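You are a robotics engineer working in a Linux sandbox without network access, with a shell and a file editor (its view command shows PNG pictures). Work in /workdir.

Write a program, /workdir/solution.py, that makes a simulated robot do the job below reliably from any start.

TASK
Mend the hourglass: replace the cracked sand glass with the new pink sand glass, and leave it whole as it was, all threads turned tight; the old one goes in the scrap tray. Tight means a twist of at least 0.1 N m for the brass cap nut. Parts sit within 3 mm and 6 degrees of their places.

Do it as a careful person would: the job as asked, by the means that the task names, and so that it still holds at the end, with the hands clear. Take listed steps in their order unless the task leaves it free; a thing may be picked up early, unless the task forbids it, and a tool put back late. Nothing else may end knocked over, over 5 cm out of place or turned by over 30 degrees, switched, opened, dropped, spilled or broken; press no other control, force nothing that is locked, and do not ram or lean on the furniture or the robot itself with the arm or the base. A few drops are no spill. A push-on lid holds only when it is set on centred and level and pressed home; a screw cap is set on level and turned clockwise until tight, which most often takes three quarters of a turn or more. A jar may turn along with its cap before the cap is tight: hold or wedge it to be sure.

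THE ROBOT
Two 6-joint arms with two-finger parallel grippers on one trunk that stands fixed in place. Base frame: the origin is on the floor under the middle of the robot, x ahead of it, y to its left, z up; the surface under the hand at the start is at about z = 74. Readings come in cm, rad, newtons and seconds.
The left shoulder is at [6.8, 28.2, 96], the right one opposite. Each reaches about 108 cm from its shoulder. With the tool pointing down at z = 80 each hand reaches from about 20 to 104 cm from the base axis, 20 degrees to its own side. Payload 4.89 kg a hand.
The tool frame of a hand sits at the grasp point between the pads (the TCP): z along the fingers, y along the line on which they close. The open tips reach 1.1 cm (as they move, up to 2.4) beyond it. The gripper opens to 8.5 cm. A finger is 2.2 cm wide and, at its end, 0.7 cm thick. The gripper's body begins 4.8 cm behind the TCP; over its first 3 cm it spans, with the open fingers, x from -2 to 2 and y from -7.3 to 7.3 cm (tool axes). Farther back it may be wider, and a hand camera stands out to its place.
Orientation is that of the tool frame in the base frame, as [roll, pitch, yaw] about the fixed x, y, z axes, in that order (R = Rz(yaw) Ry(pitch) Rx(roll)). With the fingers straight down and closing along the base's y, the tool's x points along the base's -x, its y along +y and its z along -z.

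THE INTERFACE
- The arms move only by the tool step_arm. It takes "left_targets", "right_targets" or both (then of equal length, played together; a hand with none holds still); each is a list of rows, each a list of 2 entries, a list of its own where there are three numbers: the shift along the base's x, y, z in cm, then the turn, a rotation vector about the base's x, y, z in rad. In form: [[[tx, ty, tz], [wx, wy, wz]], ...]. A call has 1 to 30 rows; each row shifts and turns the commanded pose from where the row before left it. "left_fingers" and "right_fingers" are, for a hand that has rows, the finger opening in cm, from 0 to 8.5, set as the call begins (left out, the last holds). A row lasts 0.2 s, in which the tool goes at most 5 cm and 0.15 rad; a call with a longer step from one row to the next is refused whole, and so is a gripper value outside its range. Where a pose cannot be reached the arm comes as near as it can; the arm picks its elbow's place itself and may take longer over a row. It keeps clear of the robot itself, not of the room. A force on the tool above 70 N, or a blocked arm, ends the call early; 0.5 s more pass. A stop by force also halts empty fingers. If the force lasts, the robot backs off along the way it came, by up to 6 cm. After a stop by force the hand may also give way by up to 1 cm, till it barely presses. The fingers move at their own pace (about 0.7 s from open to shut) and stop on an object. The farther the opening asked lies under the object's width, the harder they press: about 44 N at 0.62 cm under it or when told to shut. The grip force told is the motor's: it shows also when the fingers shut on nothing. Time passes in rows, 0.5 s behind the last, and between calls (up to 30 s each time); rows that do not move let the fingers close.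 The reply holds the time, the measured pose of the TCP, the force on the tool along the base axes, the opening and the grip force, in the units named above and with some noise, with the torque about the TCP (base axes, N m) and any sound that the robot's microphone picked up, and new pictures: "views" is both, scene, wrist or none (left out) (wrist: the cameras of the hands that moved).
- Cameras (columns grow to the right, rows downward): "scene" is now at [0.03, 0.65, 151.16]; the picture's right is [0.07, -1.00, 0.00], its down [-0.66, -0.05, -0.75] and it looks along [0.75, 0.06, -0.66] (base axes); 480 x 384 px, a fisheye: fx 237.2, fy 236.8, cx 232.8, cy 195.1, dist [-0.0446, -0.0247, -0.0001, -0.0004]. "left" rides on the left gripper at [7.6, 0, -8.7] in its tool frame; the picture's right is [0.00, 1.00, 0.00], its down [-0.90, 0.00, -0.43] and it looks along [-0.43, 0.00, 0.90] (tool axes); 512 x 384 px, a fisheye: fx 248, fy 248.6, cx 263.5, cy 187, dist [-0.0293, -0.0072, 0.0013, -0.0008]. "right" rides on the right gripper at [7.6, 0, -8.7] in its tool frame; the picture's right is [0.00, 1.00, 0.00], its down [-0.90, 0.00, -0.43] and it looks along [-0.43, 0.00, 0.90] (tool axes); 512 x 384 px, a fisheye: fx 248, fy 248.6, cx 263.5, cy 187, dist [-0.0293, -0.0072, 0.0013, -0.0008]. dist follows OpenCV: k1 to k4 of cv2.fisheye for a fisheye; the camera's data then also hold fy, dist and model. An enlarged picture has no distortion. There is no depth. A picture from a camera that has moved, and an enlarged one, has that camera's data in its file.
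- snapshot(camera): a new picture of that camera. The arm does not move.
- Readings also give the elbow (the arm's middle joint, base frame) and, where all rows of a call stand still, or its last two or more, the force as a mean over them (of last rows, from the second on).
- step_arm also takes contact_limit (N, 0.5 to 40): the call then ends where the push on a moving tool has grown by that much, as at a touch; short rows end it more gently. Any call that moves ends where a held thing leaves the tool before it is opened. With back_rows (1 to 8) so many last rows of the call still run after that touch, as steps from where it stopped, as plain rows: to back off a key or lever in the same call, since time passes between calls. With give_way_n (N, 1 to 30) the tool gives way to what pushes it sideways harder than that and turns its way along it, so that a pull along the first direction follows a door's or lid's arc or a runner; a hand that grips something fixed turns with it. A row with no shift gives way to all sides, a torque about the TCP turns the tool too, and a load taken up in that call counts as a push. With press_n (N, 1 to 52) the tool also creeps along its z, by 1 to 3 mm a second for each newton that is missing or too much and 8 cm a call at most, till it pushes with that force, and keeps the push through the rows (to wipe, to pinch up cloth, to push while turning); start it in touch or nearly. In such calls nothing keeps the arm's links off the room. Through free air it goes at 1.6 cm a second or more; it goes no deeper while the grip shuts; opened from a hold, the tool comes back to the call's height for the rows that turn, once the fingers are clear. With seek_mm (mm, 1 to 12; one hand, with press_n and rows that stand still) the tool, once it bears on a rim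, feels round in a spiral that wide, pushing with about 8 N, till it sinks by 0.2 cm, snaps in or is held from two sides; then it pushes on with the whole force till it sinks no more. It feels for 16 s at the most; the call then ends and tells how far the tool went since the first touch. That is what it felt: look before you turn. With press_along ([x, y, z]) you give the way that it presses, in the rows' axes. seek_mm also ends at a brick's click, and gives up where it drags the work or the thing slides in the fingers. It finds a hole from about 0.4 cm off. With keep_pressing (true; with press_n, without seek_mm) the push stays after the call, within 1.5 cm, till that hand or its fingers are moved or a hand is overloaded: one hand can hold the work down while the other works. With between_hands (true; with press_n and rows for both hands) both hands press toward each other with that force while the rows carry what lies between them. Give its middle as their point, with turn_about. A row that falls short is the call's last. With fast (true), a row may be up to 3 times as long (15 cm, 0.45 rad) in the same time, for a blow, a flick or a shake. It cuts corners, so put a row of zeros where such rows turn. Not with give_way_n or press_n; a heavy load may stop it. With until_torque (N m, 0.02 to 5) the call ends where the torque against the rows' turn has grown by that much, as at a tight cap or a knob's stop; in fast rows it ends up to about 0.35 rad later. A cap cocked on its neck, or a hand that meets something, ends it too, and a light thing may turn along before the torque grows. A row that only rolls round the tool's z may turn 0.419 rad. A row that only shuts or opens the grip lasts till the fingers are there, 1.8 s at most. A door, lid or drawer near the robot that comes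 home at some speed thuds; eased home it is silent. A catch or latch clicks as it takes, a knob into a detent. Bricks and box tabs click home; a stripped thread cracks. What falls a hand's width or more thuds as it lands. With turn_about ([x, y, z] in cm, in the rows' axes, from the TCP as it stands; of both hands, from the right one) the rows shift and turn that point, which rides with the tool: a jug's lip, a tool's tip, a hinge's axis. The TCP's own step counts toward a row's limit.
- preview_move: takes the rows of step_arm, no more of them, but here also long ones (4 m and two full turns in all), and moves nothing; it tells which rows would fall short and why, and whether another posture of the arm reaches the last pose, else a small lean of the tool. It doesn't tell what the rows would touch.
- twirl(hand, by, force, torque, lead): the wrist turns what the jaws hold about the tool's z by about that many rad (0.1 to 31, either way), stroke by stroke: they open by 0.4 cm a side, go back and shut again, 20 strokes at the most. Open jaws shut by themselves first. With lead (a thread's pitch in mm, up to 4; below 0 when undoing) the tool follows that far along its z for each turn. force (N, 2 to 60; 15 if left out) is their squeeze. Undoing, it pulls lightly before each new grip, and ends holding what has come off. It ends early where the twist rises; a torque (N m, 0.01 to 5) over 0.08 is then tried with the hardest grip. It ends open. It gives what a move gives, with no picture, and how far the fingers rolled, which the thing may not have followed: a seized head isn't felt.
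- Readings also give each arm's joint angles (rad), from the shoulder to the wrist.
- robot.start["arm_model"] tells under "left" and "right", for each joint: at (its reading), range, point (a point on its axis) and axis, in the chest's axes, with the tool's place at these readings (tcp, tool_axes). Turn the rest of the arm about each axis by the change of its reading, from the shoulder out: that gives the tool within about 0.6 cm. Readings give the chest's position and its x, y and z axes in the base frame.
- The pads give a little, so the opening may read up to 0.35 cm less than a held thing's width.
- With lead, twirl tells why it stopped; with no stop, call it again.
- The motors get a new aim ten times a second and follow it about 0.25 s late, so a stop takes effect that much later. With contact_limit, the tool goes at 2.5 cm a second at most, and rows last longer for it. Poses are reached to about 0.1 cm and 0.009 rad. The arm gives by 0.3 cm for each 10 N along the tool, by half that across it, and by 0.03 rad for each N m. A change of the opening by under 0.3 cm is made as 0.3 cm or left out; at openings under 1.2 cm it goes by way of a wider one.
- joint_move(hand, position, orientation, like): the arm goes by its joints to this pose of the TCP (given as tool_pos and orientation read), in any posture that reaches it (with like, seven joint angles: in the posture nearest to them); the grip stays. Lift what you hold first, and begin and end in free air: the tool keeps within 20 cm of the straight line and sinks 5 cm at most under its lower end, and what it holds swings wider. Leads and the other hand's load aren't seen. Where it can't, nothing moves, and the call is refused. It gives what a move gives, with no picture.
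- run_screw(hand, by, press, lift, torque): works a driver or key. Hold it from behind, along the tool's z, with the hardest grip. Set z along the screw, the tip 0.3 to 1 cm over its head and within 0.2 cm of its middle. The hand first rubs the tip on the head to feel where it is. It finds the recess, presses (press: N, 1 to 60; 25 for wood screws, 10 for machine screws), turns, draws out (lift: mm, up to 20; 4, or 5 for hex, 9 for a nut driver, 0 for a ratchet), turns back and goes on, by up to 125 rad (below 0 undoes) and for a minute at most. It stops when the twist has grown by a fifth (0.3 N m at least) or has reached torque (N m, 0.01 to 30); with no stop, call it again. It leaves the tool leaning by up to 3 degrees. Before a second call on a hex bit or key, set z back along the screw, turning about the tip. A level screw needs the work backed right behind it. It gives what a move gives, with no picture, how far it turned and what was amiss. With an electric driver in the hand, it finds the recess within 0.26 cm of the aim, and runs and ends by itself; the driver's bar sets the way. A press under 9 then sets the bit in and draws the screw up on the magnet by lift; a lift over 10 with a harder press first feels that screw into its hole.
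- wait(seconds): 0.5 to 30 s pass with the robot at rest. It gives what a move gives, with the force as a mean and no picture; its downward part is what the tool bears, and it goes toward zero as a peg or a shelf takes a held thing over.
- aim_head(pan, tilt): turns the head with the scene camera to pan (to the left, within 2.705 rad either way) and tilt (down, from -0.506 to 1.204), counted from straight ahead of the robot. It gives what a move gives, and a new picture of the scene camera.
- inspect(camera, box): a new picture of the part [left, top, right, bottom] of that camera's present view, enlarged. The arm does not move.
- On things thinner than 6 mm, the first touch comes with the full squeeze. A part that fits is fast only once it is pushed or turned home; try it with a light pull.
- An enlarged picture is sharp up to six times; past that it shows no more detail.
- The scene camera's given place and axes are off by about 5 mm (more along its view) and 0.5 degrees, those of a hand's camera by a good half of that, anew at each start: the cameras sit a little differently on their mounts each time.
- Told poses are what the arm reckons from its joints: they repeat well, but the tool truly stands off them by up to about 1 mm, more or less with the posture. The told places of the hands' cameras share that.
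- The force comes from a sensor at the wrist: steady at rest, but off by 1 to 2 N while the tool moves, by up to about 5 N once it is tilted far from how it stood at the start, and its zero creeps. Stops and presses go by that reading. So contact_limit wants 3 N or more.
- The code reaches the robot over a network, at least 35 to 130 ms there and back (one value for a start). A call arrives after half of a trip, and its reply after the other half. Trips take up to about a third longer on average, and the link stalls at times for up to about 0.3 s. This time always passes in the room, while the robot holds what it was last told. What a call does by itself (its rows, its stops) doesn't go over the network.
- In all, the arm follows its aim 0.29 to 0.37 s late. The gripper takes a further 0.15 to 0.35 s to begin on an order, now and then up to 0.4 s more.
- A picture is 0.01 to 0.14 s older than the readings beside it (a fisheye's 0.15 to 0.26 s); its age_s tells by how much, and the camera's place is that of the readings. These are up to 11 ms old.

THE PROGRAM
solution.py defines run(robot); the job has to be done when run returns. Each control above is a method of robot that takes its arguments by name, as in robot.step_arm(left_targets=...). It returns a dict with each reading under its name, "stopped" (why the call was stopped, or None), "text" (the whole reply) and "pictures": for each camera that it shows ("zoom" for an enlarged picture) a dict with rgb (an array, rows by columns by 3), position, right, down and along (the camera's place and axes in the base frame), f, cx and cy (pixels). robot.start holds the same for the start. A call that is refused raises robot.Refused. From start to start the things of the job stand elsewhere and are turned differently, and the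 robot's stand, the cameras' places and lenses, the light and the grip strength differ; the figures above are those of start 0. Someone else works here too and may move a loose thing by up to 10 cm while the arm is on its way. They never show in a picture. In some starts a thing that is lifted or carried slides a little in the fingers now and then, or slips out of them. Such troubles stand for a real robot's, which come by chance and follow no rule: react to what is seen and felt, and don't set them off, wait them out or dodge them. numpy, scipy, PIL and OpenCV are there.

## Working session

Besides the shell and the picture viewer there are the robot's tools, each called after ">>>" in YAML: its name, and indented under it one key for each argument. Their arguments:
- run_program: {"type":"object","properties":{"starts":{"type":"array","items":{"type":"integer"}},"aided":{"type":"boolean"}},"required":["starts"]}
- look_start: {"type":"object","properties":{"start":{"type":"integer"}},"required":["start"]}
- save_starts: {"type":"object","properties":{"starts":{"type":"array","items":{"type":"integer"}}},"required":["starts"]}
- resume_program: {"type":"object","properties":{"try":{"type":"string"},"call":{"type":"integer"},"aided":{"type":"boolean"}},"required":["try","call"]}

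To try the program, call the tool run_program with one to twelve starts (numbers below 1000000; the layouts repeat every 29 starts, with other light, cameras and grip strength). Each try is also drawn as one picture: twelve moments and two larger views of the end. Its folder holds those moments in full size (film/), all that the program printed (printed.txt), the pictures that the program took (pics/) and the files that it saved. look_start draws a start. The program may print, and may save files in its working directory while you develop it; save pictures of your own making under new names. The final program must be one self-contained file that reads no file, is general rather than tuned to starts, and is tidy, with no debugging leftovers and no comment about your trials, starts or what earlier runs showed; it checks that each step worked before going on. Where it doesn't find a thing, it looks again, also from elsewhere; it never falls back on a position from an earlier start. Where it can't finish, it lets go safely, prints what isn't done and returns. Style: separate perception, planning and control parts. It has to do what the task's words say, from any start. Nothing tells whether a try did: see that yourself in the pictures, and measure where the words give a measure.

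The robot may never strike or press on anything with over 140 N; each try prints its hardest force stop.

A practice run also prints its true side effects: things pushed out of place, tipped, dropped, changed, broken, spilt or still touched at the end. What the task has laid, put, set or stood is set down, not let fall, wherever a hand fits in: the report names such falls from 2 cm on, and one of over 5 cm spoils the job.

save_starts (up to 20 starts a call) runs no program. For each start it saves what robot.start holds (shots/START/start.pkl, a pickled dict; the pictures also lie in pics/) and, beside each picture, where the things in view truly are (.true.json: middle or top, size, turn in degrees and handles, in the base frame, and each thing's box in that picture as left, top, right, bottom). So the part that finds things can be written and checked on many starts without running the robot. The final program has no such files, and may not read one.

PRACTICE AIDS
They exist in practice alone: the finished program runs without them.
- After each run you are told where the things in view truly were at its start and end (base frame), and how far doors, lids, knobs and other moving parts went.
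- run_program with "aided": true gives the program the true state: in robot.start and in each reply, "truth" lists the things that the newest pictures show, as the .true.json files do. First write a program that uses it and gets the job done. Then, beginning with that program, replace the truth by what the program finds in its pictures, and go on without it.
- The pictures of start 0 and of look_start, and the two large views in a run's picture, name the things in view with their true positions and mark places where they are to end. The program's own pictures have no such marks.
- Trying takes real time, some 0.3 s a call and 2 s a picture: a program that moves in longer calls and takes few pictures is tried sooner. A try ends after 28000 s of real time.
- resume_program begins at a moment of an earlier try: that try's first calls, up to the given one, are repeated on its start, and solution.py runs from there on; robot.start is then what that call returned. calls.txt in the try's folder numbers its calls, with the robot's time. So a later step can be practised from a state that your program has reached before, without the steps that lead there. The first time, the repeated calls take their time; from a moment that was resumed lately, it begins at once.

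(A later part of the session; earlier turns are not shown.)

```bash
cd /workdir && ls && wc -l src/*.py dev/*.py && cat build.sh && ls runs | tail -20
```

```text
__pycache__
build.sh
dev
final.py
pics
runs
shots
solution.py
src
start0
tmp
   83 src/a_geometry.py
  101 src/b_shapes.py
  162 src/c_vision.py
  180 src/d_finding.py
   96 src/e_planning.py
  142 src/f_control.py
  564 src/g_job.py
   12 dev/e1.py
   30 dev/e2.py
   17 dev/e3.py
   25 dev/e4.py
   17 dev/e5.py
   93 dev/e6.py
   23 dev/e7.py
   30 dev/e8.py
   76 dev/lib0.py
   37 dev/lib1.py
   10 dev/mont.py
   22 dev/ortho.py
   42 dev/spy.py
   10 dev/t1.py
   11 dev/t2.py
   59 dev/t3.py
   47 dev/t4.py
   14 dev/t5.py
   15 dev/t6.py
   10 dev/t7.py
   15 dev/tk.py
 1943 total
#!/bin/bash
cd /workdir; cat src/[a-z]_*.py > final.py; if [ "$1" = final ]; then cp final.py solution.py; else cat final.py dev/spy.py "$@" > solution.py; fi; python3 -m py_compile solution.py && wc -l final.py
002_start1
004_start0
005_start0
006_start0
007_start0
008_start0
008_start1
008_start2
008_start3
009_start0
010_start4
011_start4
012_start4
013_start1
013_start18
013_start5
```

```bash
cd /workdir && cat src/a_geometry.py src/b_shapes.py src/c_vision.py
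```

```text
"""Mends the hourglass: swaps its cracked sand glass for the pink one.

Lengths are in cm, angles in rad, places in the robot's base frame.
"""
from dataclasses import dataclass, field

import cv2
import numpy as np
from scipy.spatial.transform import Rotation

UP = np.array([0.0, 0.0, 1.0])
TURN = 2 * np.pi


class Trouble(Exception):
    """A step did not work and could not be put right."""


def turned(vector):
    return Rotation.from_rotvec(vector).as_matrix()


def turn_between(start, end):
    return Rotation.from_matrix(end @ start.T).as_rotvec()


def heading(angle):
    return np.array([np.cos(angle), np.sin(angle), 0.0])


def bearing(vector):
    return np.arctan2(vector[1], vector[0])


def wrapped(angle, period=TURN):
    return (angle + period / 2) % period - period / 2


def span(vector):
    """Length of the level part of a vector."""
    return np.hypot(vector[0], vector[1])


def at_height(point, z):
    return np.array([point[0], point[1], z])


@dataclass
class Pose:
    """Place and axes (columns) of a body."""
    place: np.ndarray
    axes: np.ndarray = field(default_factory=lambda: np.eye(3))

    @staticmethod
    def upright(place, yaw=0.0):
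        return Pose(np.array(place, float), turned(UP * yaw))

    @property
    def yaw(self):
        return bearing(self.axes[:, 0])

    @property
    def tilt(self):
        return np.arccos(np.clip(self.axes[2, 2], -1, 1))

    def out(self, points):
        return np.asarray(points) @ self.axes.T + self.place

    def into(self, points):
        return (np.asarray(points) - self.place) @ self.axes

    def __matmul__(self, other):
        return Pose(self.out(other.place), self.axes @ other.axes)

    def inverse(self):
        return Pose(-self.place @ self.axes, self.axes.T)

    def shifted(self, shift):
        return Pose(self.place + shift, self.axes)

    def nudged(self, change):
        """Shifted by change[:3] and turned about its own place by change[3:]."""
        return Pose(self.place + change[:3], turned(change[3:]) @ self.axes)


# ---------------------------------------------------------------------------
# Perception: shapes of the parts
# ---------------------------------------------------------------------------

POST_CIRCLE = 4.7
POSTS = [POST_CIRCLE * heading(k * TURN / 3) for k in range(3)]
GLASS_SEAT = 1.8        # heights over the foot of the frame
SHOULDER = 15.0
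PLATE_TOP = 16.2
STUD_TOP = 17.0
KNOB_HEIGHT = 1.6       # over the top of the plate
PLATE_DEPTH = 1.9       # under the top of the plate, with the ring
NUT_HEIGHT = 2.0
GLASS_HEIGHT = 13.04
GLASS_BELLY = 10.1


class Lathe:
    """A solid of revolution, given by its profile of (radius, height) from the bottom up."""

    def __init__(self, name, profile, at=(0, 0, 0), creases=(), opaque=True, spacing=0.12):
        self.name, self.at = name, np.array(at, float)
        self.creases, self.opaque, self.spacing = creases, opaque, spacing
        self.profile = np.array([(0, profile[0][1]), *profile, (0, profile[-1][1])], float)
        step = np.diff(self.profile, axis=0)
        self.normals = np.c_[step[:, 1], -step[:, 0]] / np.linalg.norm(step, axis=1)[:, None]

    def moved(self, name, shift):
        return Lathe(name, self.profile[1:-1], self.at + shift, self.creases, self.opaque, self.spacing)

    def holds(self, points):
        local = points - self.at
        radii, heights = self.profile[1:-1].T
        radius = np.interp(local[..., 2], heights, radii, left=0, right=0)
        return np.hypot(local[..., 0], local[..., 1]) < radius - 0.03

    def edges(self, eye):
        """Points and tangents of the outline and the creases as seen from the eye."""
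        eye = eye - self.at
        away, side = max(span(eye), 1e-6), bearing(eye)
        radial, vertical = self.normals.T
        lead = vertical * (eye[2] - self.profile[:-1, 1]) - radial * self.profile[:-1, 0]
        points, tangents = [np.zeros((0, 3))], [np.zeros((0, 3))]
        for k in range(1, len(self.profile) - 1):
            radius, height = self.profile[k]
            angle = np.linspace(0, TURN, max(20, int(TURN * radius / self.spacing)), endpoint=False)
            below, above = (lead[j] + radial[j] * away * np.cos(angle - side) > 0 for j in (k - 1, k))
            convex = radial[k - 1] * vertical[k] > vertical[k - 1] * radial[k]
            angle = angle[(convex & (below != above)) | ((k - 1 in self.creases) & below & above)]
            points.append(np.c_[radius * np.cos(angle), radius * np.sin(angle), height + 0 * angle])
            tangents.append(np.c_[-np.sin(angle), np.cos(angle), 0 * angle])
        for k in np.flatnonzero(np.abs(lead) < np.abs(radial) * away):
            step = self.profile[k + 1] - self.profile[k]
            count = int(np.linalg.norm(step) / self.spacing)
            line = self.profile[k] + step * (np.arange(count)[:, None] + 0.5) / max(count, 1)
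            for sign in (1, -1):
                plane = np.array([heading(side + sign * np.arccos(-lead[k] / (radial[k] * away))), UP])
                points.append(line @ plane)
                tangents.append(np.tile(step @ plane / np.linalg.norm(step), (count, 1)))
        return np.vstack(points) + self.at, np.vstack(tangents)


def nut_shape():
    """A cap nut; its origin is the middle of its open end."""
    return [Lathe("nut", [(0.8, 0), (0.8, 0.35), (1.05, 0.63), (1.05, 1.72), (0.8, NUT_HEIGHT)],
                  creases=(4,), spacing=0.08)]


def plate_shape(holes=True):
    """The end plate; its origin is the middle of its top face."""
    shape = [Lathe("plate", [(5.74, -1.2), (5.98, -0.8), (5.98, -0.25), (5.83, 0)], spacing=0.2),
             Lathe("knob", [(0.8, 0), (1.04, 0.34), (1.04, 1.24), (0.83, KNOB_HEIGHT)], creases=(3,))]
    if holes:
        shape += [Lathe(f"hole{k}", [(0.39, -0.01), (0.39, 0)], post, creases=(1,), opaque=False, spacing=0.07)
                  for k, post in enumerate(POSTS)]
    return shape


def glass_shape(pink):
    """A sand glass; its origin is the middle of the end that holds the sand."""
    half = [(1.78, 0), (1.9, 0.12), (1.92, 0.72), (2.31, 1.52), (2.43, 2.5), (2.29, 3.72), (1.45, 5.08), (0.58, 6.0)]
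    profile = half + [(0.35, GLASS_HEIGHT / 2)] + [(radius, GLASS_HEIGHT - z) for radius, z in half[::-1]]
    radius, level = (2.27, 2.93) if pink else (1.98, 1.16)
    return [Lathe("glass", profile, opaque=False, spacing=0.15),
            Lathe("sand", [(radius, level - 0.01), (radius, level)], creases=(1,), opaque=False)]


def frame_shape(plate=False, nuts=()):
    """The frame with the parts that are on it; its origin is the middle of its foot."""
    shape = [Lathe("base", [(5.98, 0.22), (5.98, 1.05), (5.5, GLASS_SEAT)], spacing=0.35)]
    stud = [(0.285, PLATE_TOP if plate else SHOULDER), (0.285, STUD_TOP - 0.14), (0.2, STUD_TOP - 0.02)]
    for k, post in enumerate(POSTS):
        shape.append(Lathe(f"post{k}", [(0.44, GLASS_SEAT), (0.44, 14.1)], post, spacing=0.5))
        shape.append(Lathe(f"shoulder{k}", [(0.44, 14.1), (0.635, 14.5), (0.635, SHOULDER)], post, spacing=0.1))
        shape.append(nut_shape()[0].moved(f"nut{k}", post + UP * PLATE_TOP) if k in nuts else
                     Lathe(f"stud{k}", stud, post, creases=(2,), spacing=0.06))
    if plate:
        shape += [lathe.moved(lathe.name, UP * PLATE_TOP) for lathe in plate_shape(holes=False)]
    return shape


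# ---------------------------------------------------------------------------
# Perception: pictures, and fitting shapes to their edges
# ---------------------------------------------------------------------------

SIGHT_STEPS = np.r_[np.arange(0.1, 2.5, 0.15), np.arange(2.5, 22, 0.5)]


def camera_pose(picture):
    return Pose(np.array(picture["position"], float),
                np.array([picture["right"], picture["down"], picture["along"]], float).T)


class View:
    """An enlarged (pinhole) picture. A view from a hand knows where its fingers are."""

    def __init__(self, picture, mount_error, tool=None, opening=0.0):
        self.rgb = np.asarray(picture["rgb"])[..., :3].astype(np.float32)
        self.told = camera_pose(picture)
        self.focal, self.centre = picture["f"], np.array([picture["cx"], picture["cy"]])
        self.size = np.array(self.rgb.shape[1::-1])
        self.mount_error, self.tool, self.opening = mount_error, tool, opening
        self.blockers = []
        smooth = cv2.GaussianBlur(self.rgb, (0, 0), 0.9)
        self.slopes = [cv2.Sobel(smooth, -1, *order, scale=1 / 8) for order in ((1, 0), (0, 1))]
        self.grain = max(0.5, np.percentile(np.linalg.norm(self.slopes[0], axis=2), 40))

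    def camera(self, change=0.0):
        return self.told @ Pose(np.zeros(3)).nudged(self.mount_error + change)

    def project(self, points, change=0.0):
        local = self.camera(change).into(points)
        return self.centre + self.focal * local[..., :2] / np.maximum(local[..., 2:], 0.1)

    def on_level(self, pixels, z):
        """Where the rays through these pixels meet the level plane at height z."""
        camera = self.camera()
        flat = (np.asarray(pixels, float) - self.centre) / self.focal
        rays = np.concatenate([flat, np.ones_like(flat[..., :1])], axis=-1) @ camera.axes.T
        return camera.place + rays * (z - camera.place[2]) / np.minimum(rays[..., 2:], -1e-3)

    def scale(self, point):
        """Pixels to a cm at this point."""
        return self.focal / self.camera().into(point)[2]

    def shows(self, points, bodies=()):
        """Which points are in the picture and not behind the fingers or the (shape, pose) bodies."""
        pixels = self.project(points)
        free = np.all((pixels > 3) & (pixels < self.size - 4), axis=-1)
        rays = self.camera().place - points
        lengths = np.linalg.norm(rays, axis=1)[:, None]
        path = points[:, None] + (rays / lengths)[:, None] * np.minimum(SIGHT_STEPS, lengths)[..., None]
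        for shape, pose in [*bodies, *self.blockers]:
            local = pose.into(path)
            for lathe in shape:
                if lathe.opaque:
                    free &= ~lathe.holds(local).any(axis=1)
        if self.tool is not None:
            x, y, z = np.moveaxis(self.tool.into(path), -1, 0)
            x, y = np.abs(x), np.abs(y) - self.opening / 2
            tips = (x < 1.25) & (y > -0.12) & (y < 1.6) & (z < 2.5 - 0.1 * max(0, self.opening - 3))
            links = (x < 2.1) & (y > -0.12) & (y < 0.8 - z * 1.2) & (z < 0)
            palm = (x < 2.1) & (y < 4) & (z < -4.6)
            free &= ~(tips | links | palm).any(axis=1)
        return free

    @staticmethod
    def sample(image, pixels):
        grid = np.asarray(pixels, np.float32)
        flat = grid.reshape(len(grid), -1, 2)
        values = cv2.remap(image, flat, None, cv2.INTER_LINEAR, borderMode=cv2.BORDER_CONSTANT)
        return values.reshape(grid.shape[:-1] + image.shape[2:])

    def contrast(self, pixels, normals):
        """How clearly an edge runs through these pixels across these normals."""
        along_x, along_y = (self.sample(slope, pixels) for slope in self.slopes)
        across = np.linalg.norm(along_x * normals[..., :1] + along_y * normals[..., 1:], axis=-1)
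        lengthwise = np.linalg.norm(along_y * normals[..., :1] - along_x * normals[..., 1:], axis=-1)
        return np.maximum(across - lengthwise, 0)

    def belief(self, contrast):
        return contrast ** 2 / (contrast ** 2 + (2.0 + 3 * self.grain) ** 2)


class Trace:
    """The edges that a shape at a pose should show in a view."""

    def __init__(self, view, shape, pose):
        self.view = view
        found = [lathe.edges(pose.into(view.camera().place)) for lathe in shape]
        points, tangents = (np.vstack(column) for column in zip(*found))
        names = np.concatenate([[lathe.name] * len(edge[0]) for lathe, edge in zip(shape, found)])
        shown = view.shows(pose.out(points), [(shape, pose)])
        self.points, self.names = points[shown], names[shown]
        self.pixels = view.project(pose.out(self.points))
        ahead = view.project(pose.out(self.points + 0.01 * tangents[shown])) - self.pixels
        self.normals = ahead[:, ::-1] * [1, -1] / np.maximum(np.linalg.norm(ahead, axis=1), 1e-9)[:, None]

    def probe(self, reach):
        """Finds the picture's edges within this many pixels across each expected one."""
        steps = np.arange(-reach - 1, reach + 1.1, 0.5)
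        normals = self.normals[:, None]
        contrast = self.view.contrast(self.pixels[:, None] + normals * steps[:, None], normals)
        before, here, after = contrast[:, :-2], contrast[:, 1:-1], contrast[:, 2:]
        peak = (here > before) & (here >= after)
        self.offsets = steps[1:-1] + 0.25 * peak * (after - before) / np.maximum(2 * here - before - after, 1e-6)
        self.beliefs = peak * self.view.belief(here)
        self.strengths = peak * np.sqrt(here)

    def across(self, pose, change=0.0):
        return np.sum((self.view.project(pose.out(self.points), change) - self.pixels) * self.normals, axis=1)

    def match(self, across, slack):
        """Distance to the likeliest edge of each point, and the weight that it deserves."""
        gaps = self.offsets - across[:, None]
        nearness = 1 / (1 + (gaps / slack) ** 2) ** 2
        best = np.arange(len(gaps)), np.argmax(self.strengths * nearness, axis=1)
        return gaps[best], (self.beliefs * nearness)[best]


@dataclass
class Fit:
    pose: Pose
    support: dict       # for each piece of the shape: the share of its edges that was found
    score: float
    mount_change: np.ndarray


def fit_shape(views, shape, pose, freedom, reach=0.3, mount_freedom=np.zeros(6)):
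    """Refines a pose, and on request the camera's mount, until the shape lies on the views' edges.

    freedom tells how far each of the three shifts and three turns may plausibly go.
    """
    freedom = np.r_[freedom, mount_freedom]
    free = np.flatnonzero(freedom)
    state, traces, weights = np.zeros(12), [], []
    widest = max(3.0, reach * views[0].scale(pose.place))
    for slack in np.geomspace(widest * 0.7, 1.2, 4):
        current = pose.nudged(state[:6])
        traces = [trace for trace in (Trace(view, shape, current) for view in views) if len(trace.points)]
        if not traces:
            return Fit(pose, {}, 0.0, np.zeros(6))

        def across(state):
            return [trace.across(pose.nudged(state[:6]), state[6:]) for trace in traces]

        for trace, offset in zip(traces, across(state)):
            trace.probe(int(2.5 * slack + np.abs(offset).max()))
        here = np.concatenate(across(state))
        slopes = np.array([np.concatenate(across(state + 1e-3 * freedom * np.eye(12)[k])) - here
                           for k in free]).T / 1e-3
        for _ in range(8):
            gaps, weights = (np.concatenate(column) for column in zip(
                *(trace.match(offset, slack) for trace, offset in zip(traces, across(state)))))
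            weighted = slopes.T * weights / (3 * slack) ** 2
            step = np.linalg.solve(weighted @ slopes + np.eye(len(free)),
                                   weighted @ gaps - state[free] / freedom[free])
            state[free] += step * freedom[free]
    names = np.concatenate([trace.names for trace in traces])
    support = {name: weights[names == name].mean() for name in set(names)}
    return Fit(pose.nudged(state[:6]), support, weights.mean(), state[6:])
```

```bash
cd /workdir && cat src/d_finding.py src/e_planning.py
```

```text
# ---------------------------------------------------------------------------
# Perception: finding the parts
# ---------------------------------------------------------------------------

STANDING = np.array([1.0, 1.0, 0.04, 0.002, 0.002, 0.1])
LOOSE = np.array([0.5, 0.5, 0.5, 0.1, 0.1, 0.15])
MOUNT_DOUBT = np.array([0.3, 0.3, 0.3, 0.006, 0.006, 0.006])
TRAY_SIZE = (12.0, 18.0)


@dataclass(eq=False)
class Part:
    """A thing of the job: how it looks, and where it was last seen."""
    name: str
    shape: list
    tint: tuple = None      # colour of a patch on it, the patch's height, its least and greatest area
    pose: Pose = None

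    @property
    def heights(self):
        ends = [lathe.at[2] + lathe.profile[k, 1] for lathe in self.shape for k in (0, -1)]
        return min(ends), max(ends)

    @property
    def radius(self):
        return max(span(lathe.at) + lathe.profile[:, 0].max() for lathe in self.shape)

    @property
    def round_pieces(self):
        return [lathe for lathe in self.shape if span(lathe.at) == 0]

    @property
    def is_round(self):
        return len(self.round_pieces) == len(self.shape)

    def hull(self, pose):
        """Points round its two ends."""
        return pose.out([self.radius * heading(angle) + UP * z
                         for z in self.heights for angle in np.arange(12) * TURN / 12])


def tinted(view, tint):
    """Mask of the pixels of a colour, judged against the white of the table."""
    rgb = cv2.GaussianBlur(view.rgb, (0, 0), 1.0) + 1
    high, low = rgb.max(axis=2), rgb.min(axis=2)
    pale = (high - low < 0.2 * high) & (high > 100) & (high < 252)
    rgb /= np.median(rgb[pale], axis=0) if pale.mean() > 0.02 else 180
    red, green, blue = np.moveaxis(rgb, 2, 0)
    return {"table": (rgb.min(axis=2) > 0.88 * rgb.max(axis=2)) & (green > 0.5),
            "brass": (red > 1.05 * green) & (red < 1.65 * green) & (green > 1.45 * blue) & (red > 0.25),
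            "pink": (red > 1.3 * green) & (blue > 1.06 * green) & (red > 1.15 * blue),
            "red": (red > 1.3 * green) & (blue < 1.15 * green) & (blue > 0.8 * green) & (red > 0.4)}[tint]


def ground_plan(view, tint, centre, radius, step):
    """Points of the level plane round a centre, and which of them show a colour."""
    ticks = np.arange(-radius, radius, step)
    points = centre + np.stack([*np.meshgrid(ticks, ticks), np.zeros((len(ticks),) * 2)], axis=-1)
    return points, (view.sample(tinted(view, tint).astype(np.float32), view.project(points)) > 0.5).astype(np.uint8)


def patches(view, tint, centre, radius, step=0.2):
    """Middle, area and (short, long) sides of each patch of a colour on the level of centre, nearest first."""
    points, mask = ground_plan(view, tint, centre, radius, step)
    mask = cv2.morphologyEx(mask, cv2.MORPH_CLOSE, np.ones((3, 3), np.uint8))
    found = []
    for outline in cv2.findContours(mask, cv2.RETR_EXTERNAL, cv2.CHAIN_APPROX_SIMPLE)[0]:
        middle, sides, _ = cv2.minAreaRect(outline)
        area = cv2.contourArea(cv2.convexHull(outline)) * step ** 2
        found.append((points[0, 0] + step * np.r_[middle, 0], area, np.sort(sides) * step))
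    return sorted(found, key=lambda patch: span(patch[0] - centre))


class EdgeMaps:
    """Edges of a view by their direction, spread out so that a coarse grid of poses cannot miss them."""

    def __init__(self, view, spread):
        self.view = view
        angles = np.arange(8) * np.pi / 8
        along_x, along_y = view.slopes
        across = np.array([np.linalg.norm(along_x * np.cos(a) + along_y * np.sin(a), axis=2) for a in angles])
        beliefs = view.belief(0.6 * np.maximum(across - np.roll(across, 4, axis=0), 0))
        beliefs *= across > 0.9 * across.max(axis=0)
        disc = cv2.getStructuringElement(cv2.MORPH_ELLIPSE, (2 * spread + 1,) * 2)
        self.maps = np.array([cv2.GaussianBlur(cv2.dilate(layer.astype(np.float32), disc), (0, 0), spread / 2)
                              for layer in beliefs])

    def scores(self, shape, pose, shifts):
        trace = Trace(self.view, shape, pose)
        some = slice(None, None, len(trace.points) // 150 + 1)
        normals = trace.normals[some]
        layers = np.round(np.arctan2(normals[:, 1], normals[:, 0]) * 8 / np.pi).astype(int) % 8
        pixels = np.round(self.view.project(pose.out(trace.points[some]) + shifts[:, None])).astype(int)
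        inside = np.all((pixels >= 0) & (pixels < self.view.size), axis=-1)
        pixels *= inside[..., None]
        return (self.maps[layers, pixels[..., 1], pixels[..., 0]] * inside).sum(axis=1) / (len(layers) + 15)


def scan(view, part, pose, radius, count):
    """The likeliest few upright poses of a part within a radius of this one."""
    top = pose.place + UP * part.heights[1]
    step = max(radius / 50, 2.5 / view.scale(top))
    maps = EdgeMaps(view, int(0.6 * step * view.scale(top)) + 1)
    ticks = np.arange(-int(radius / step), int(radius / step) + 1) * step
    shifts = np.array([(x, y, 0) for x in ticks for y in ticks if np.hypot(x, y) <= radius])
    tile = 0.25 * np.linalg.norm(top - view.camera().place)
    tiles = np.round(shifts / tile) * tile
    scores = np.zeros(len(shifts))
    for middle in np.unique(tiles, axis=0):
        own = np.all(tiles == middle, axis=1)
        scores[own] = maps.scores(part.round_pieces, pose.shifted(middle), shifts[own] - middle)
    poses = []
    for _ in range(count):
        best = shifts[np.argmax(scores)]
        scores[np.linalg.norm(shifts - best, axis=1) < 4 * step] = 0
        yaws = [0.0] if part.is_round else np.radians(np.arange(-60, 60, 3))
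        turns = [Pose.upright(pose.place + best, pose.yaw + yaw) for yaw in yaws]
        poses.append(max(turns, key=lambda turn: maps.scores(part.shape, turn, np.zeros((1, 3)))[0]))
    return poses, step


def confirmed(fit, part):
    """Whether a fit shows the part: its outline, and what stands at its three posts."""
    if fit.score < 0.33:
        return False
    if part.is_round:
        return fit.support.get(part.shape[-1].name, 0) > 0.3
    at_posts = [max(fit.support.get(f"{piece}{k}", 0) for piece in ("nut", "stud", "hole")) for k in range(3)]
    return sorted(at_posts)[1] > 0.25


def track(view, part, freedom=STANDING, reach=0.35):
    """The part's fit if it is still about where it was."""
    fit = fit_shape([view], part.shape, part.pose, freedom, reach)
    return fit if confirmed(fit, part) else None


def spot(view, part, centre, radius, levels, freedom=STANDING):
    """The best fit of the part standing on one of these levels within a radius of centre."""
    fits = []
    for level in levels:
        start = Pose.upright(at_height(centre, level - part.heights[0]), part.pose.yaw if part.pose else 0.0)
        areas = [(start, radius, 3)]
        if part.tint:
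            tint, height, least, most = part.tint
            areas = [(Pose.upright(middle - UP * height), 1.5, 1)
                     for middle, area, _ in patches(view, tint, start.place + UP * height, radius + 2)
                     if least < area < most][:4]
        for area in areas:
            poses, step = scan(view, part, *area)
            fits += [fit_shape([view], part.shape, pose, freedom, 1.5 * step) for pose in poses]
    fits = [fit for fit in fits if confirmed(fit, part)]
    return max(fits, key=lambda fit: fit.score - 0.01 * span(fit.pose.place - centre), default=None)


def spot_tray(view, centre, radius):
    """Middle of the red scrap tray, at the height of centre."""
    trays = [(np.abs(sides - TRAY_SIZE).max(), middle) for middle, _, sides in patches(view, "red", centre, radius, 0.3)]
    misfit, middle = min(trays, key=lambda tray: tray[0], default=(np.inf, None))
    return middle if misfit < 4.0 else None


def bare_table(view, centre, radius):
    """Points of the table top, and how far from each the bare table reaches."""
    step = 0.5
    points, mask = ground_plan(view, "table", centre, radius, step)
    mask = cv2.copyMakeBorder(cv2.medianBlur(mask, 3), 1, 1, 1, 1, cv2.BORDER_CONSTANT, value=0)
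    return points.reshape(-1, 3), step * cv2.distanceTransform(mask, cv2.DIST_L2, 5)[1:-1, 1:-1].ravel()


def calibrate(views, part, mount_error):
    """Corrects mount_error, which these views of a standing part share. Returns the last fit."""
    pose = part.pose
    for reach in (0.7, 0.3, 0.12):
        fit = fit_shape(views, part.shape, pose, STANDING, reach, MOUNT_DOUBT)
        mount_error += fit.mount_change
        pose = fit.pose
    return fit


# ---------------------------------------------------------------------------
# Planning
# ---------------------------------------------------------------------------

FINGERS_DOWN = np.diag([-1.0, 1.0, -1.0])
FINGER_REACH = 2.42     # of the nearly shut fingers, beyond the TCP
FINGER_HALF_WIDTH = 1.1


@dataclass
class Grip:
    """How a part is held."""
    height: float       # of the pads' hold over the part's origin
    beyond: float       # how far that point lies beyond the TCP
    open: float         # opening on the way in and out
    shut: float         # opening asked for to hold it
    width: float        # opening that it then reads


NUT_GRIP = Grip(1.17, 1.58, 3.2, 1.7, 2.05)
PLATE_GRIP = Grip(0.8, 1.8, 3.6, 1.5, 2.0)
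WHOLE_GRIP = Grip(PLATE_TOP + 0.8, 1.8, 3.6, 0.0, 1.95)
GLASS_GRIP = Grip(10.1, 1.1, 5.9, 4.4, 4.8)
GLASS_LEAN = np.radians(18)     # keeps the finger links off two posts and the palm off the third


def pointing(yaw=0.0, lean=0.0):
    """Tool axes with the fingers down, leaning so that they point towards the heading yaw."""
    return turned(UP * yaw) @ turned([0, -lean, 0]) @ FINGERS_DOWN


def aligning(vector, goal):
    """The least turn that takes one unit vector to another."""
    axis = np.cross(vector, goal)
    return turned(axis * np.arctan2(np.linalg.norm(axis), vector @ goal) / max(np.linalg.norm(axis), 1e-9))


def levelled(axes):
    return aligning(axes[:, 2], -UP) @ axes


def grasp(pose, grip, axes):
    """Tool pose that takes a part at this pose."""
    return Pose(pose.out(UP * grip.height) - axes[:, 2] * grip.beyond, axes)


def knob_grasp(pose, grip, yaw, lean):
    """A grasp of the knob in which the lower corners of the fingertips stay off the plate."""
    return grasp(pose, grip, pointing(yaw, lean)).shifted(UP * FINGER_HALF_WIDTH * np.sin(lean))


def between_posts(frame, outward):
    """Tool axes for a glass in the frame: the hand leans over the post on its own arm's side."""
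    return pointing(outward + wrapped(frame.yaw + np.pi - outward, TURN / 3), GLASS_LEAN)


def setting(hold, place, axes, yaw=None):
    """Tool pose, near these axes, that stands the held part upright at a place (and its posts at a yaw)."""
    axes = aligning(axes @ hold.axes[:, 2], UP) @ axes
    if yaw is not None:
        axes = turned(UP * wrapped(yaw - bearing(axes @ hold.axes[:, 0]), TURN / 3)) @ axes
    return Pose(place - axes @ hold.place, axes)


def hand_hull(opening):
    """Points on the outside of fingers, gripper, camera and wrist, in the tool frame."""
    tips, links = opening / 2 + 1.0, 4.6 + 0.32 * opening
    rings = [(1.1, tips, FINGER_REACH), (1.1, tips + 0.5, 0), (2.0, (tips + links) / 2 + 0.5, -1.5),
             (2.0, links, -3.5), (3.0, links, -8.0), (4.5, 4.5, -12.0), (5.0, 5.0, -17.0), (15.0, 15.0, -22.0)]
    points = [(x * a, y * b, z) for x, y, z in rings for a in (-1, 0, 1) for b in (-1, 0, 1)]
    points += [(x, y, z) for x in (5.0, 10.2) for y in (-2.6, 2.6) for z in (-7.0, -12.0)]
    return np.array(points)


def rise_needed(points, start, end, obstacles):
    """How much higher these tool-frame points must go to pass over the (middle, radius, top) obstacles."""
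    turn = turn_between(start.axes, end.axes)
    count = int(span(end.place - start.place) + 8 * np.linalg.norm(turn)) + 2
    swept = np.vstack([start.nudged(share * np.r_[end.place - start.place, turn]).out(points)
                       for share in np.linspace(0, 1, count)])
    rises = [top - swept[np.linalg.norm((swept - middle)[:, :2], axis=1) < radius, 2].min(initial=np.inf)
             for middle, radius, top in obstacles]
    return max([0.0, *rises])


def free_spot(table, wish, room, taken):
    """The point of the bare table nearest to a wish with this much room, clear of the (middle, radius) discs."""
    points, bare = table
    good = bare >= room
    for middle, radius in taken:
        good &= np.linalg.norm((points - middle)[:, :2], axis=1) >= radius
    if not good.any():
        raise Trouble("there is no free spot on the table")
    return points[good][np.argmin(np.linalg.norm((points[good] - wish)[:, :2], axis=1))]
```

```bash
cd /workdir && cat src/f_control.py dev/spy.py dev/lg.sh dev/tk.py
```

```text
# ---------------------------------------------------------------------------
# Control: the robot's head and hands
# ---------------------------------------------------------------------------

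OPEN = 8.5
STILL = [[0.0, 0.0, 0.0], [0.0, 0.0, 0.0]]


class Slip(Trouble):
    """A part was missed by the fingers or has left them."""


class Link:
    """Passes calls to the robot and keeps its newest readings."""

    def __init__(self, robot):
        self.robot, self.readings, self.at_rest = robot, dict(robot.start), True

    def call(self, control, **arguments):
        reply = getattr(self.robot, control)(**arguments)
        self.readings.update(reply)
        self.at_rest = control not in ("step_arm", "aim_head")
        return reply

    def enlarge(self, camera, lens, pose, points):
        """An enlarged picture of the part of a fisheye camera's view that holds these points."""
        if not self.at_rest:
            self.call("wait", seconds=0.5)
        local = pose.into(points)
        off_axis = np.maximum(np.linalg.norm(local[:, :2], axis=1), 1e-6)
        angle = np.minimum(np.arctan2(off_axis, local[:, 2]), 0.9)
        angle *= np.polyval([*lens.get("dist", [])[::-1], 1], angle ** 2)
        pixels = [lens["cx"], lens["cy"]] + lens["f"] * local[:, :2] * (angle / off_axis)[:, None]
        size = np.array(np.shape(lens["rgb"])[1::-1]) - 1
        half = np.clip(np.ptp(pixels, axis=0).max() / 2 + 8, 45, size.min() / 2)
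        middle = np.clip((pixels.min(axis=0) + pixels.max(axis=0)) / 2, half, size - half)
        box = [int(value) for value in (*(middle - half), *(middle + half))]
        return self.call("inspect", camera=camera, box=box)["pictures"]["zoom"]


class Head:
    def __init__(self, link):
        self.link, self.lens = link, link.readings["pictures"]["scene"]

    def look(self, centre, radius):
        """Turns to a point and returns a view of the level disc round it."""
        sight = centre - camera_pose(self.lens).place
        self.lens = self.link.call("aim_head", pan=float(bearing(sight)),
                                   tilt=float(np.arctan2(-sight[2], span(sight))))["pictures"]["scene"]
        rim = [centre + radius * heading(angle) for angle in np.arange(8) * TURN / 8]
        return View(self.link.enlarge("scene", self.lens, camera_pose(self.lens), rim), np.zeros(6))


class Hand:
    def __init__(self, link, name):
        self.link, self.name = link, name
        self.lens = link.readings["pictures"][name]
        self.mount = self.pose.inverse() @ camera_pose(self.lens)
        self.mount_error = np.zeros(6)
        model = link.readings["arm_model"][name]
        self.root = np.array(model["point"][0]) + link.readings["chest position"]
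        self.wrist_sense = np.sign(np.dot(model["axis"][-1], self.pose.axes[:, 2]))
        self.part, self.grip, self.hold = None, None, None

    def reading(self, what):
        return self.link.readings[f"{self.name}_{what}"]

    @property
    def pose(self):
        return Pose(np.array(self.reading("tool_pos"), float),
                    Rotation.from_euler("xyz", self.reading("orientation")).as_matrix())

    @property
    def opening(self):
        return self.reading("grip_width")

    def outward(self, point):
        return bearing(point - self.root)

    def look(self, points):
        picture = self.link.enlarge(self.name, self.lens, self.pose @ self.mount, points)
        return View(picture, self.mount_error, camera_pose(picture) @ self.mount.inverse(), self.opening)

    def reaches(self, goal):
        row = [(goal.place - self.pose.place).tolist(), turn_between(self.pose.axes, goal.axes).tolist()]
        return "fall short" not in self.link.robot.preview_move(**{f"{self.name}_targets": [row]})["text"]

    def play(self, rows, fingers=None, **limits):
        """Runs rows. Returns whether one of the limits ended them; any other stop is trouble."""
        for first in range(0, len(rows), 30):
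            arguments = {f"{self.name}_targets": np.array(rows[first:first + 30], float).tolist(), **limits}
            if fingers is not None:
                arguments[f"{self.name}_fingers"] = float(fingers)
            stop = self.link.call("step_arm", **arguments)["stopped"]
            if self.part and fingers is None and not self.is_holding(self.grip):
                part, self.part = self.part, None
                raise Slip(f"the {part.name} left the fingers")
            if stop and limits and ("changed by" in stop or "torque grew" in stop):
                return True
            if stop:
                raise Trouble(f"the {self.name} arm was stopped: {stop}")
        return False

    def is_holding(self, grip):
        return abs(self.opening - grip.width) < 0.45 and self.reading("grip_force") > 3

    def set_fingers(self, opening):
        self.play([STILL], opening)

    def go(self, goal, pace=3.0, fingers=None, touch=None):
        """Goes straight to a pose, pace cm in a row. Returns whether it met a force of touch on the way."""
        shift, turn = goal.place - self.pose.place, turn_between(self.pose.axes, goal.axes)
        count = int(max(np.linalg.norm(shift) / pace, np.linalg.norm(turn) / 0.14)) + 1
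        limits = {"contact_limit": touch} if touch else {}
        return self.play([[shift / count, turn / count]] * count, fingers, **limits)

    def rise(self, height, pace=1.0, touch=None):
        return self.go(self.pose.shifted(UP * height), pace, touch=touch)

    def settle(self, goal, point=np.zeros(3), within=0.06):
        """Corrects the pose until a point of the tool frame is where the goal puts it."""
        for _ in range(3):
            if span(goal.out(point) - self.pose.out(point)) < within and abs(goal.place[2] - self.pose.place[2]) < 0.15:
                break
            self.go(goal, 0.5)

    def swing(self, angle, rise=0.0, pace=0.41, about=None, **limits):
        """Turns clockwise, seen from above, about the vertical through the TCP or another point."""
        count = int(abs(angle) / (pace if about is None else min(pace, 0.14))) + 1
        arm = np.zeros(3) if about is None else self.pose.place - about
        path = np.array([turned(-UP * angle * k / count) @ arm for k in range(count + 1)])
        return self.play([[step + UP * rise / count, -UP * angle / count] for step in np.diff(path, axis=0)], **limits)

    def wind(self, roll):
        """Rolls the wrist to this angle, clockwise from the middle of its range."""
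        self.swing(roll - self.wrist_sense * self.reading("joint angles")[-1])

    def twist(self):
        """Torque with which the fingers, at rest, turn something clockwise."""
        return self.reading("moment")[2]


# ---- dev logging (not part of the final program)
import builtins as _b, time as _t, traceback as _tb, sys as _s
np.set_printoptions(precision=2, suppress=True, linewidth=250)
_S=dict(n=0,truth=None,t=0)
def log(*a):
    with open('log.txt','a') as f: _b.print(*a,file=f)
def print(*a):
    log('PRINT',*a); _b.print(*a)
def _tr():
    T=_S['truth'] or []
    return ' | '.join(f"{t['name'].split()[-1] if 'glass'!=t['name'].split()[-1] else t['name'].split()[0]} {t.get('centre',t.get('top'))} {t.get('yaw')} {t.get('tilt')}" for t in T)
class _Spy:
    def __init__(s,r): s._r=r; s.start=r.start; s.Refused=r.Refused
    def __getattr__(s,name):
        def call(**kw):
            rep=getattr(s._r,name)(**kw); _S['n']+=1; n=_S['n']; who=[f.name for f in _tb.extract_stack()[-8:-1] if f.name not in('call','play','run','retry','_run','w')][-3:]
            if rep.get('truth'): _S['truth']=rep['truth']
            if name=='step_arm':
                h='left' if 'left_targets' in kw else 'right'; R=Rotation.from_euler('xyz',rep[h+'_orientation']).as_matrix(); _S['t']=rep['time_s']
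                extra=[l for l in rep['text'].split('\n') if l.strip() and not l.startswith(('left_','right_','time_s','chest','head pan','left joints allow','right joints allow','stopped in','stops so far'))]
                log(f"[{n}] {'.'.join(who)} {h[0]} t={rep['time_s']} p={rep[h+'_tool_pos']} tilt={np.round(R[:2,2]*1000)} q6={rep[h+'_joint angles'][6]} F={rep[h+'_contact_force']} Mz={rep[h+'_moment'][2]} w={rep[h+'_grip_width']} g={rep[h+'_grip_force']}",('STOP '+rep['stopped'][:150]) if rep['stopped'] else '',('EXTRA '+str(extra)) if extra else '')
            elif name=='inspect':
                log(f"[{n}] {'.'.join(who)} ZOOM {kw}")
                if rep.get('truth'): log('   T',_tr())
            elif name=='preview_move': log(f"[{n}] preview",rep['text'][:60])
            return rep
        return call
_fit=fit_shape
def fit_shape(views,shape,pose,*a,**k):
    f=_fit(views,shape,pose,*a,**k); v=views[0]
    log(f"   FIT {shape[0].name} {f.pose.place} yaw {np.degrees(f.pose.yaw):.1f} tilt {np.degrees(f.pose.tilt):.1f} d={f.pose.place-pose.place} s={f.score:.2f} err={list(np.round(v.mount_error+f.mount_change,4))if len(views)>1 else ''} w={v.opening}",' '.join(f'{k}:{x:.2f}' for k,x in sorted(f.support.items())))
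    return f
_retry=Workshop.retry
def w(self,step,*a):
    log('== STEP',step.__name__,a,_S['t'])
    try: return _retry(self,step,*a)
    except Exception: log(_tb.format_exc()); raise
Workshop.retry=w
_run=run
def run(robot): _run(_Spy(robot)); log('END',_S['t'],_t.process_time())
#!/bin/bash
# lg.sh run from to [width]
awk -v a="$2" -v b="$3" '/^\[/{n=substr($1,2)+0} n>=a && n<=b' runs/$1/log.txt | sed 's/stopped in row/row/; s/the force on the tool changed.*/TOUCH/; s/the torque grew.*/TORQUE/; s/view_of.look.enlarge //; s/ err= / /; s/, /,/g; s/  */ /g' | cut -c1-${4:-200}
import json,glob,sys,time,re
for _f in sorted(glob.glob('/workdir/src/[a-d]_*.py')): exec(open(_f).read())
np.set_printoptions(precision=3,suppress=True,linewidth=200)
MOUNT=Pose(np.array([7.6,0,-8.7]),np.array([[0,1,0],[-0.9026,0,-0.4305],[-0.4305,0,0.9026]]).T)
def load(f,err=np.zeros(6),opening=8.5,hand=True):
    c=json.load(open(f+'.json')); c['rgb']=cv2.imread(f+'.png')[...,::-1]
    return View(c,err,camera_pose(c)@MOUNT.inverse() if hand else None,opening)
def draw(v,bodies,k=2):
    im=cv2.resize(v.rgb[...,::-1].astype('u1'),None,fx=k,fy=k,interpolation=cv2.INTER_CUBIC)
    for s,p in bodies:
        t=Trace(v,s,p)
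        for u in t.pixels: cv2.circle(im,tuple(int(x) for x in np.round(((u+.5)*k-.5)*8)),6,(0,255,0),-1,shift=3)
    return im
def sup(f): return ' '.join(f'{k}:{v:.2f}' for k,v in sorted(f.support.items()))
def desc(f): return f'{f.pose.place} yaw {np.degrees(f.pose.yaw):.2f} tilt {np.degrees(f.pose.tilt):.2f} score {f.score:.2f}'
```

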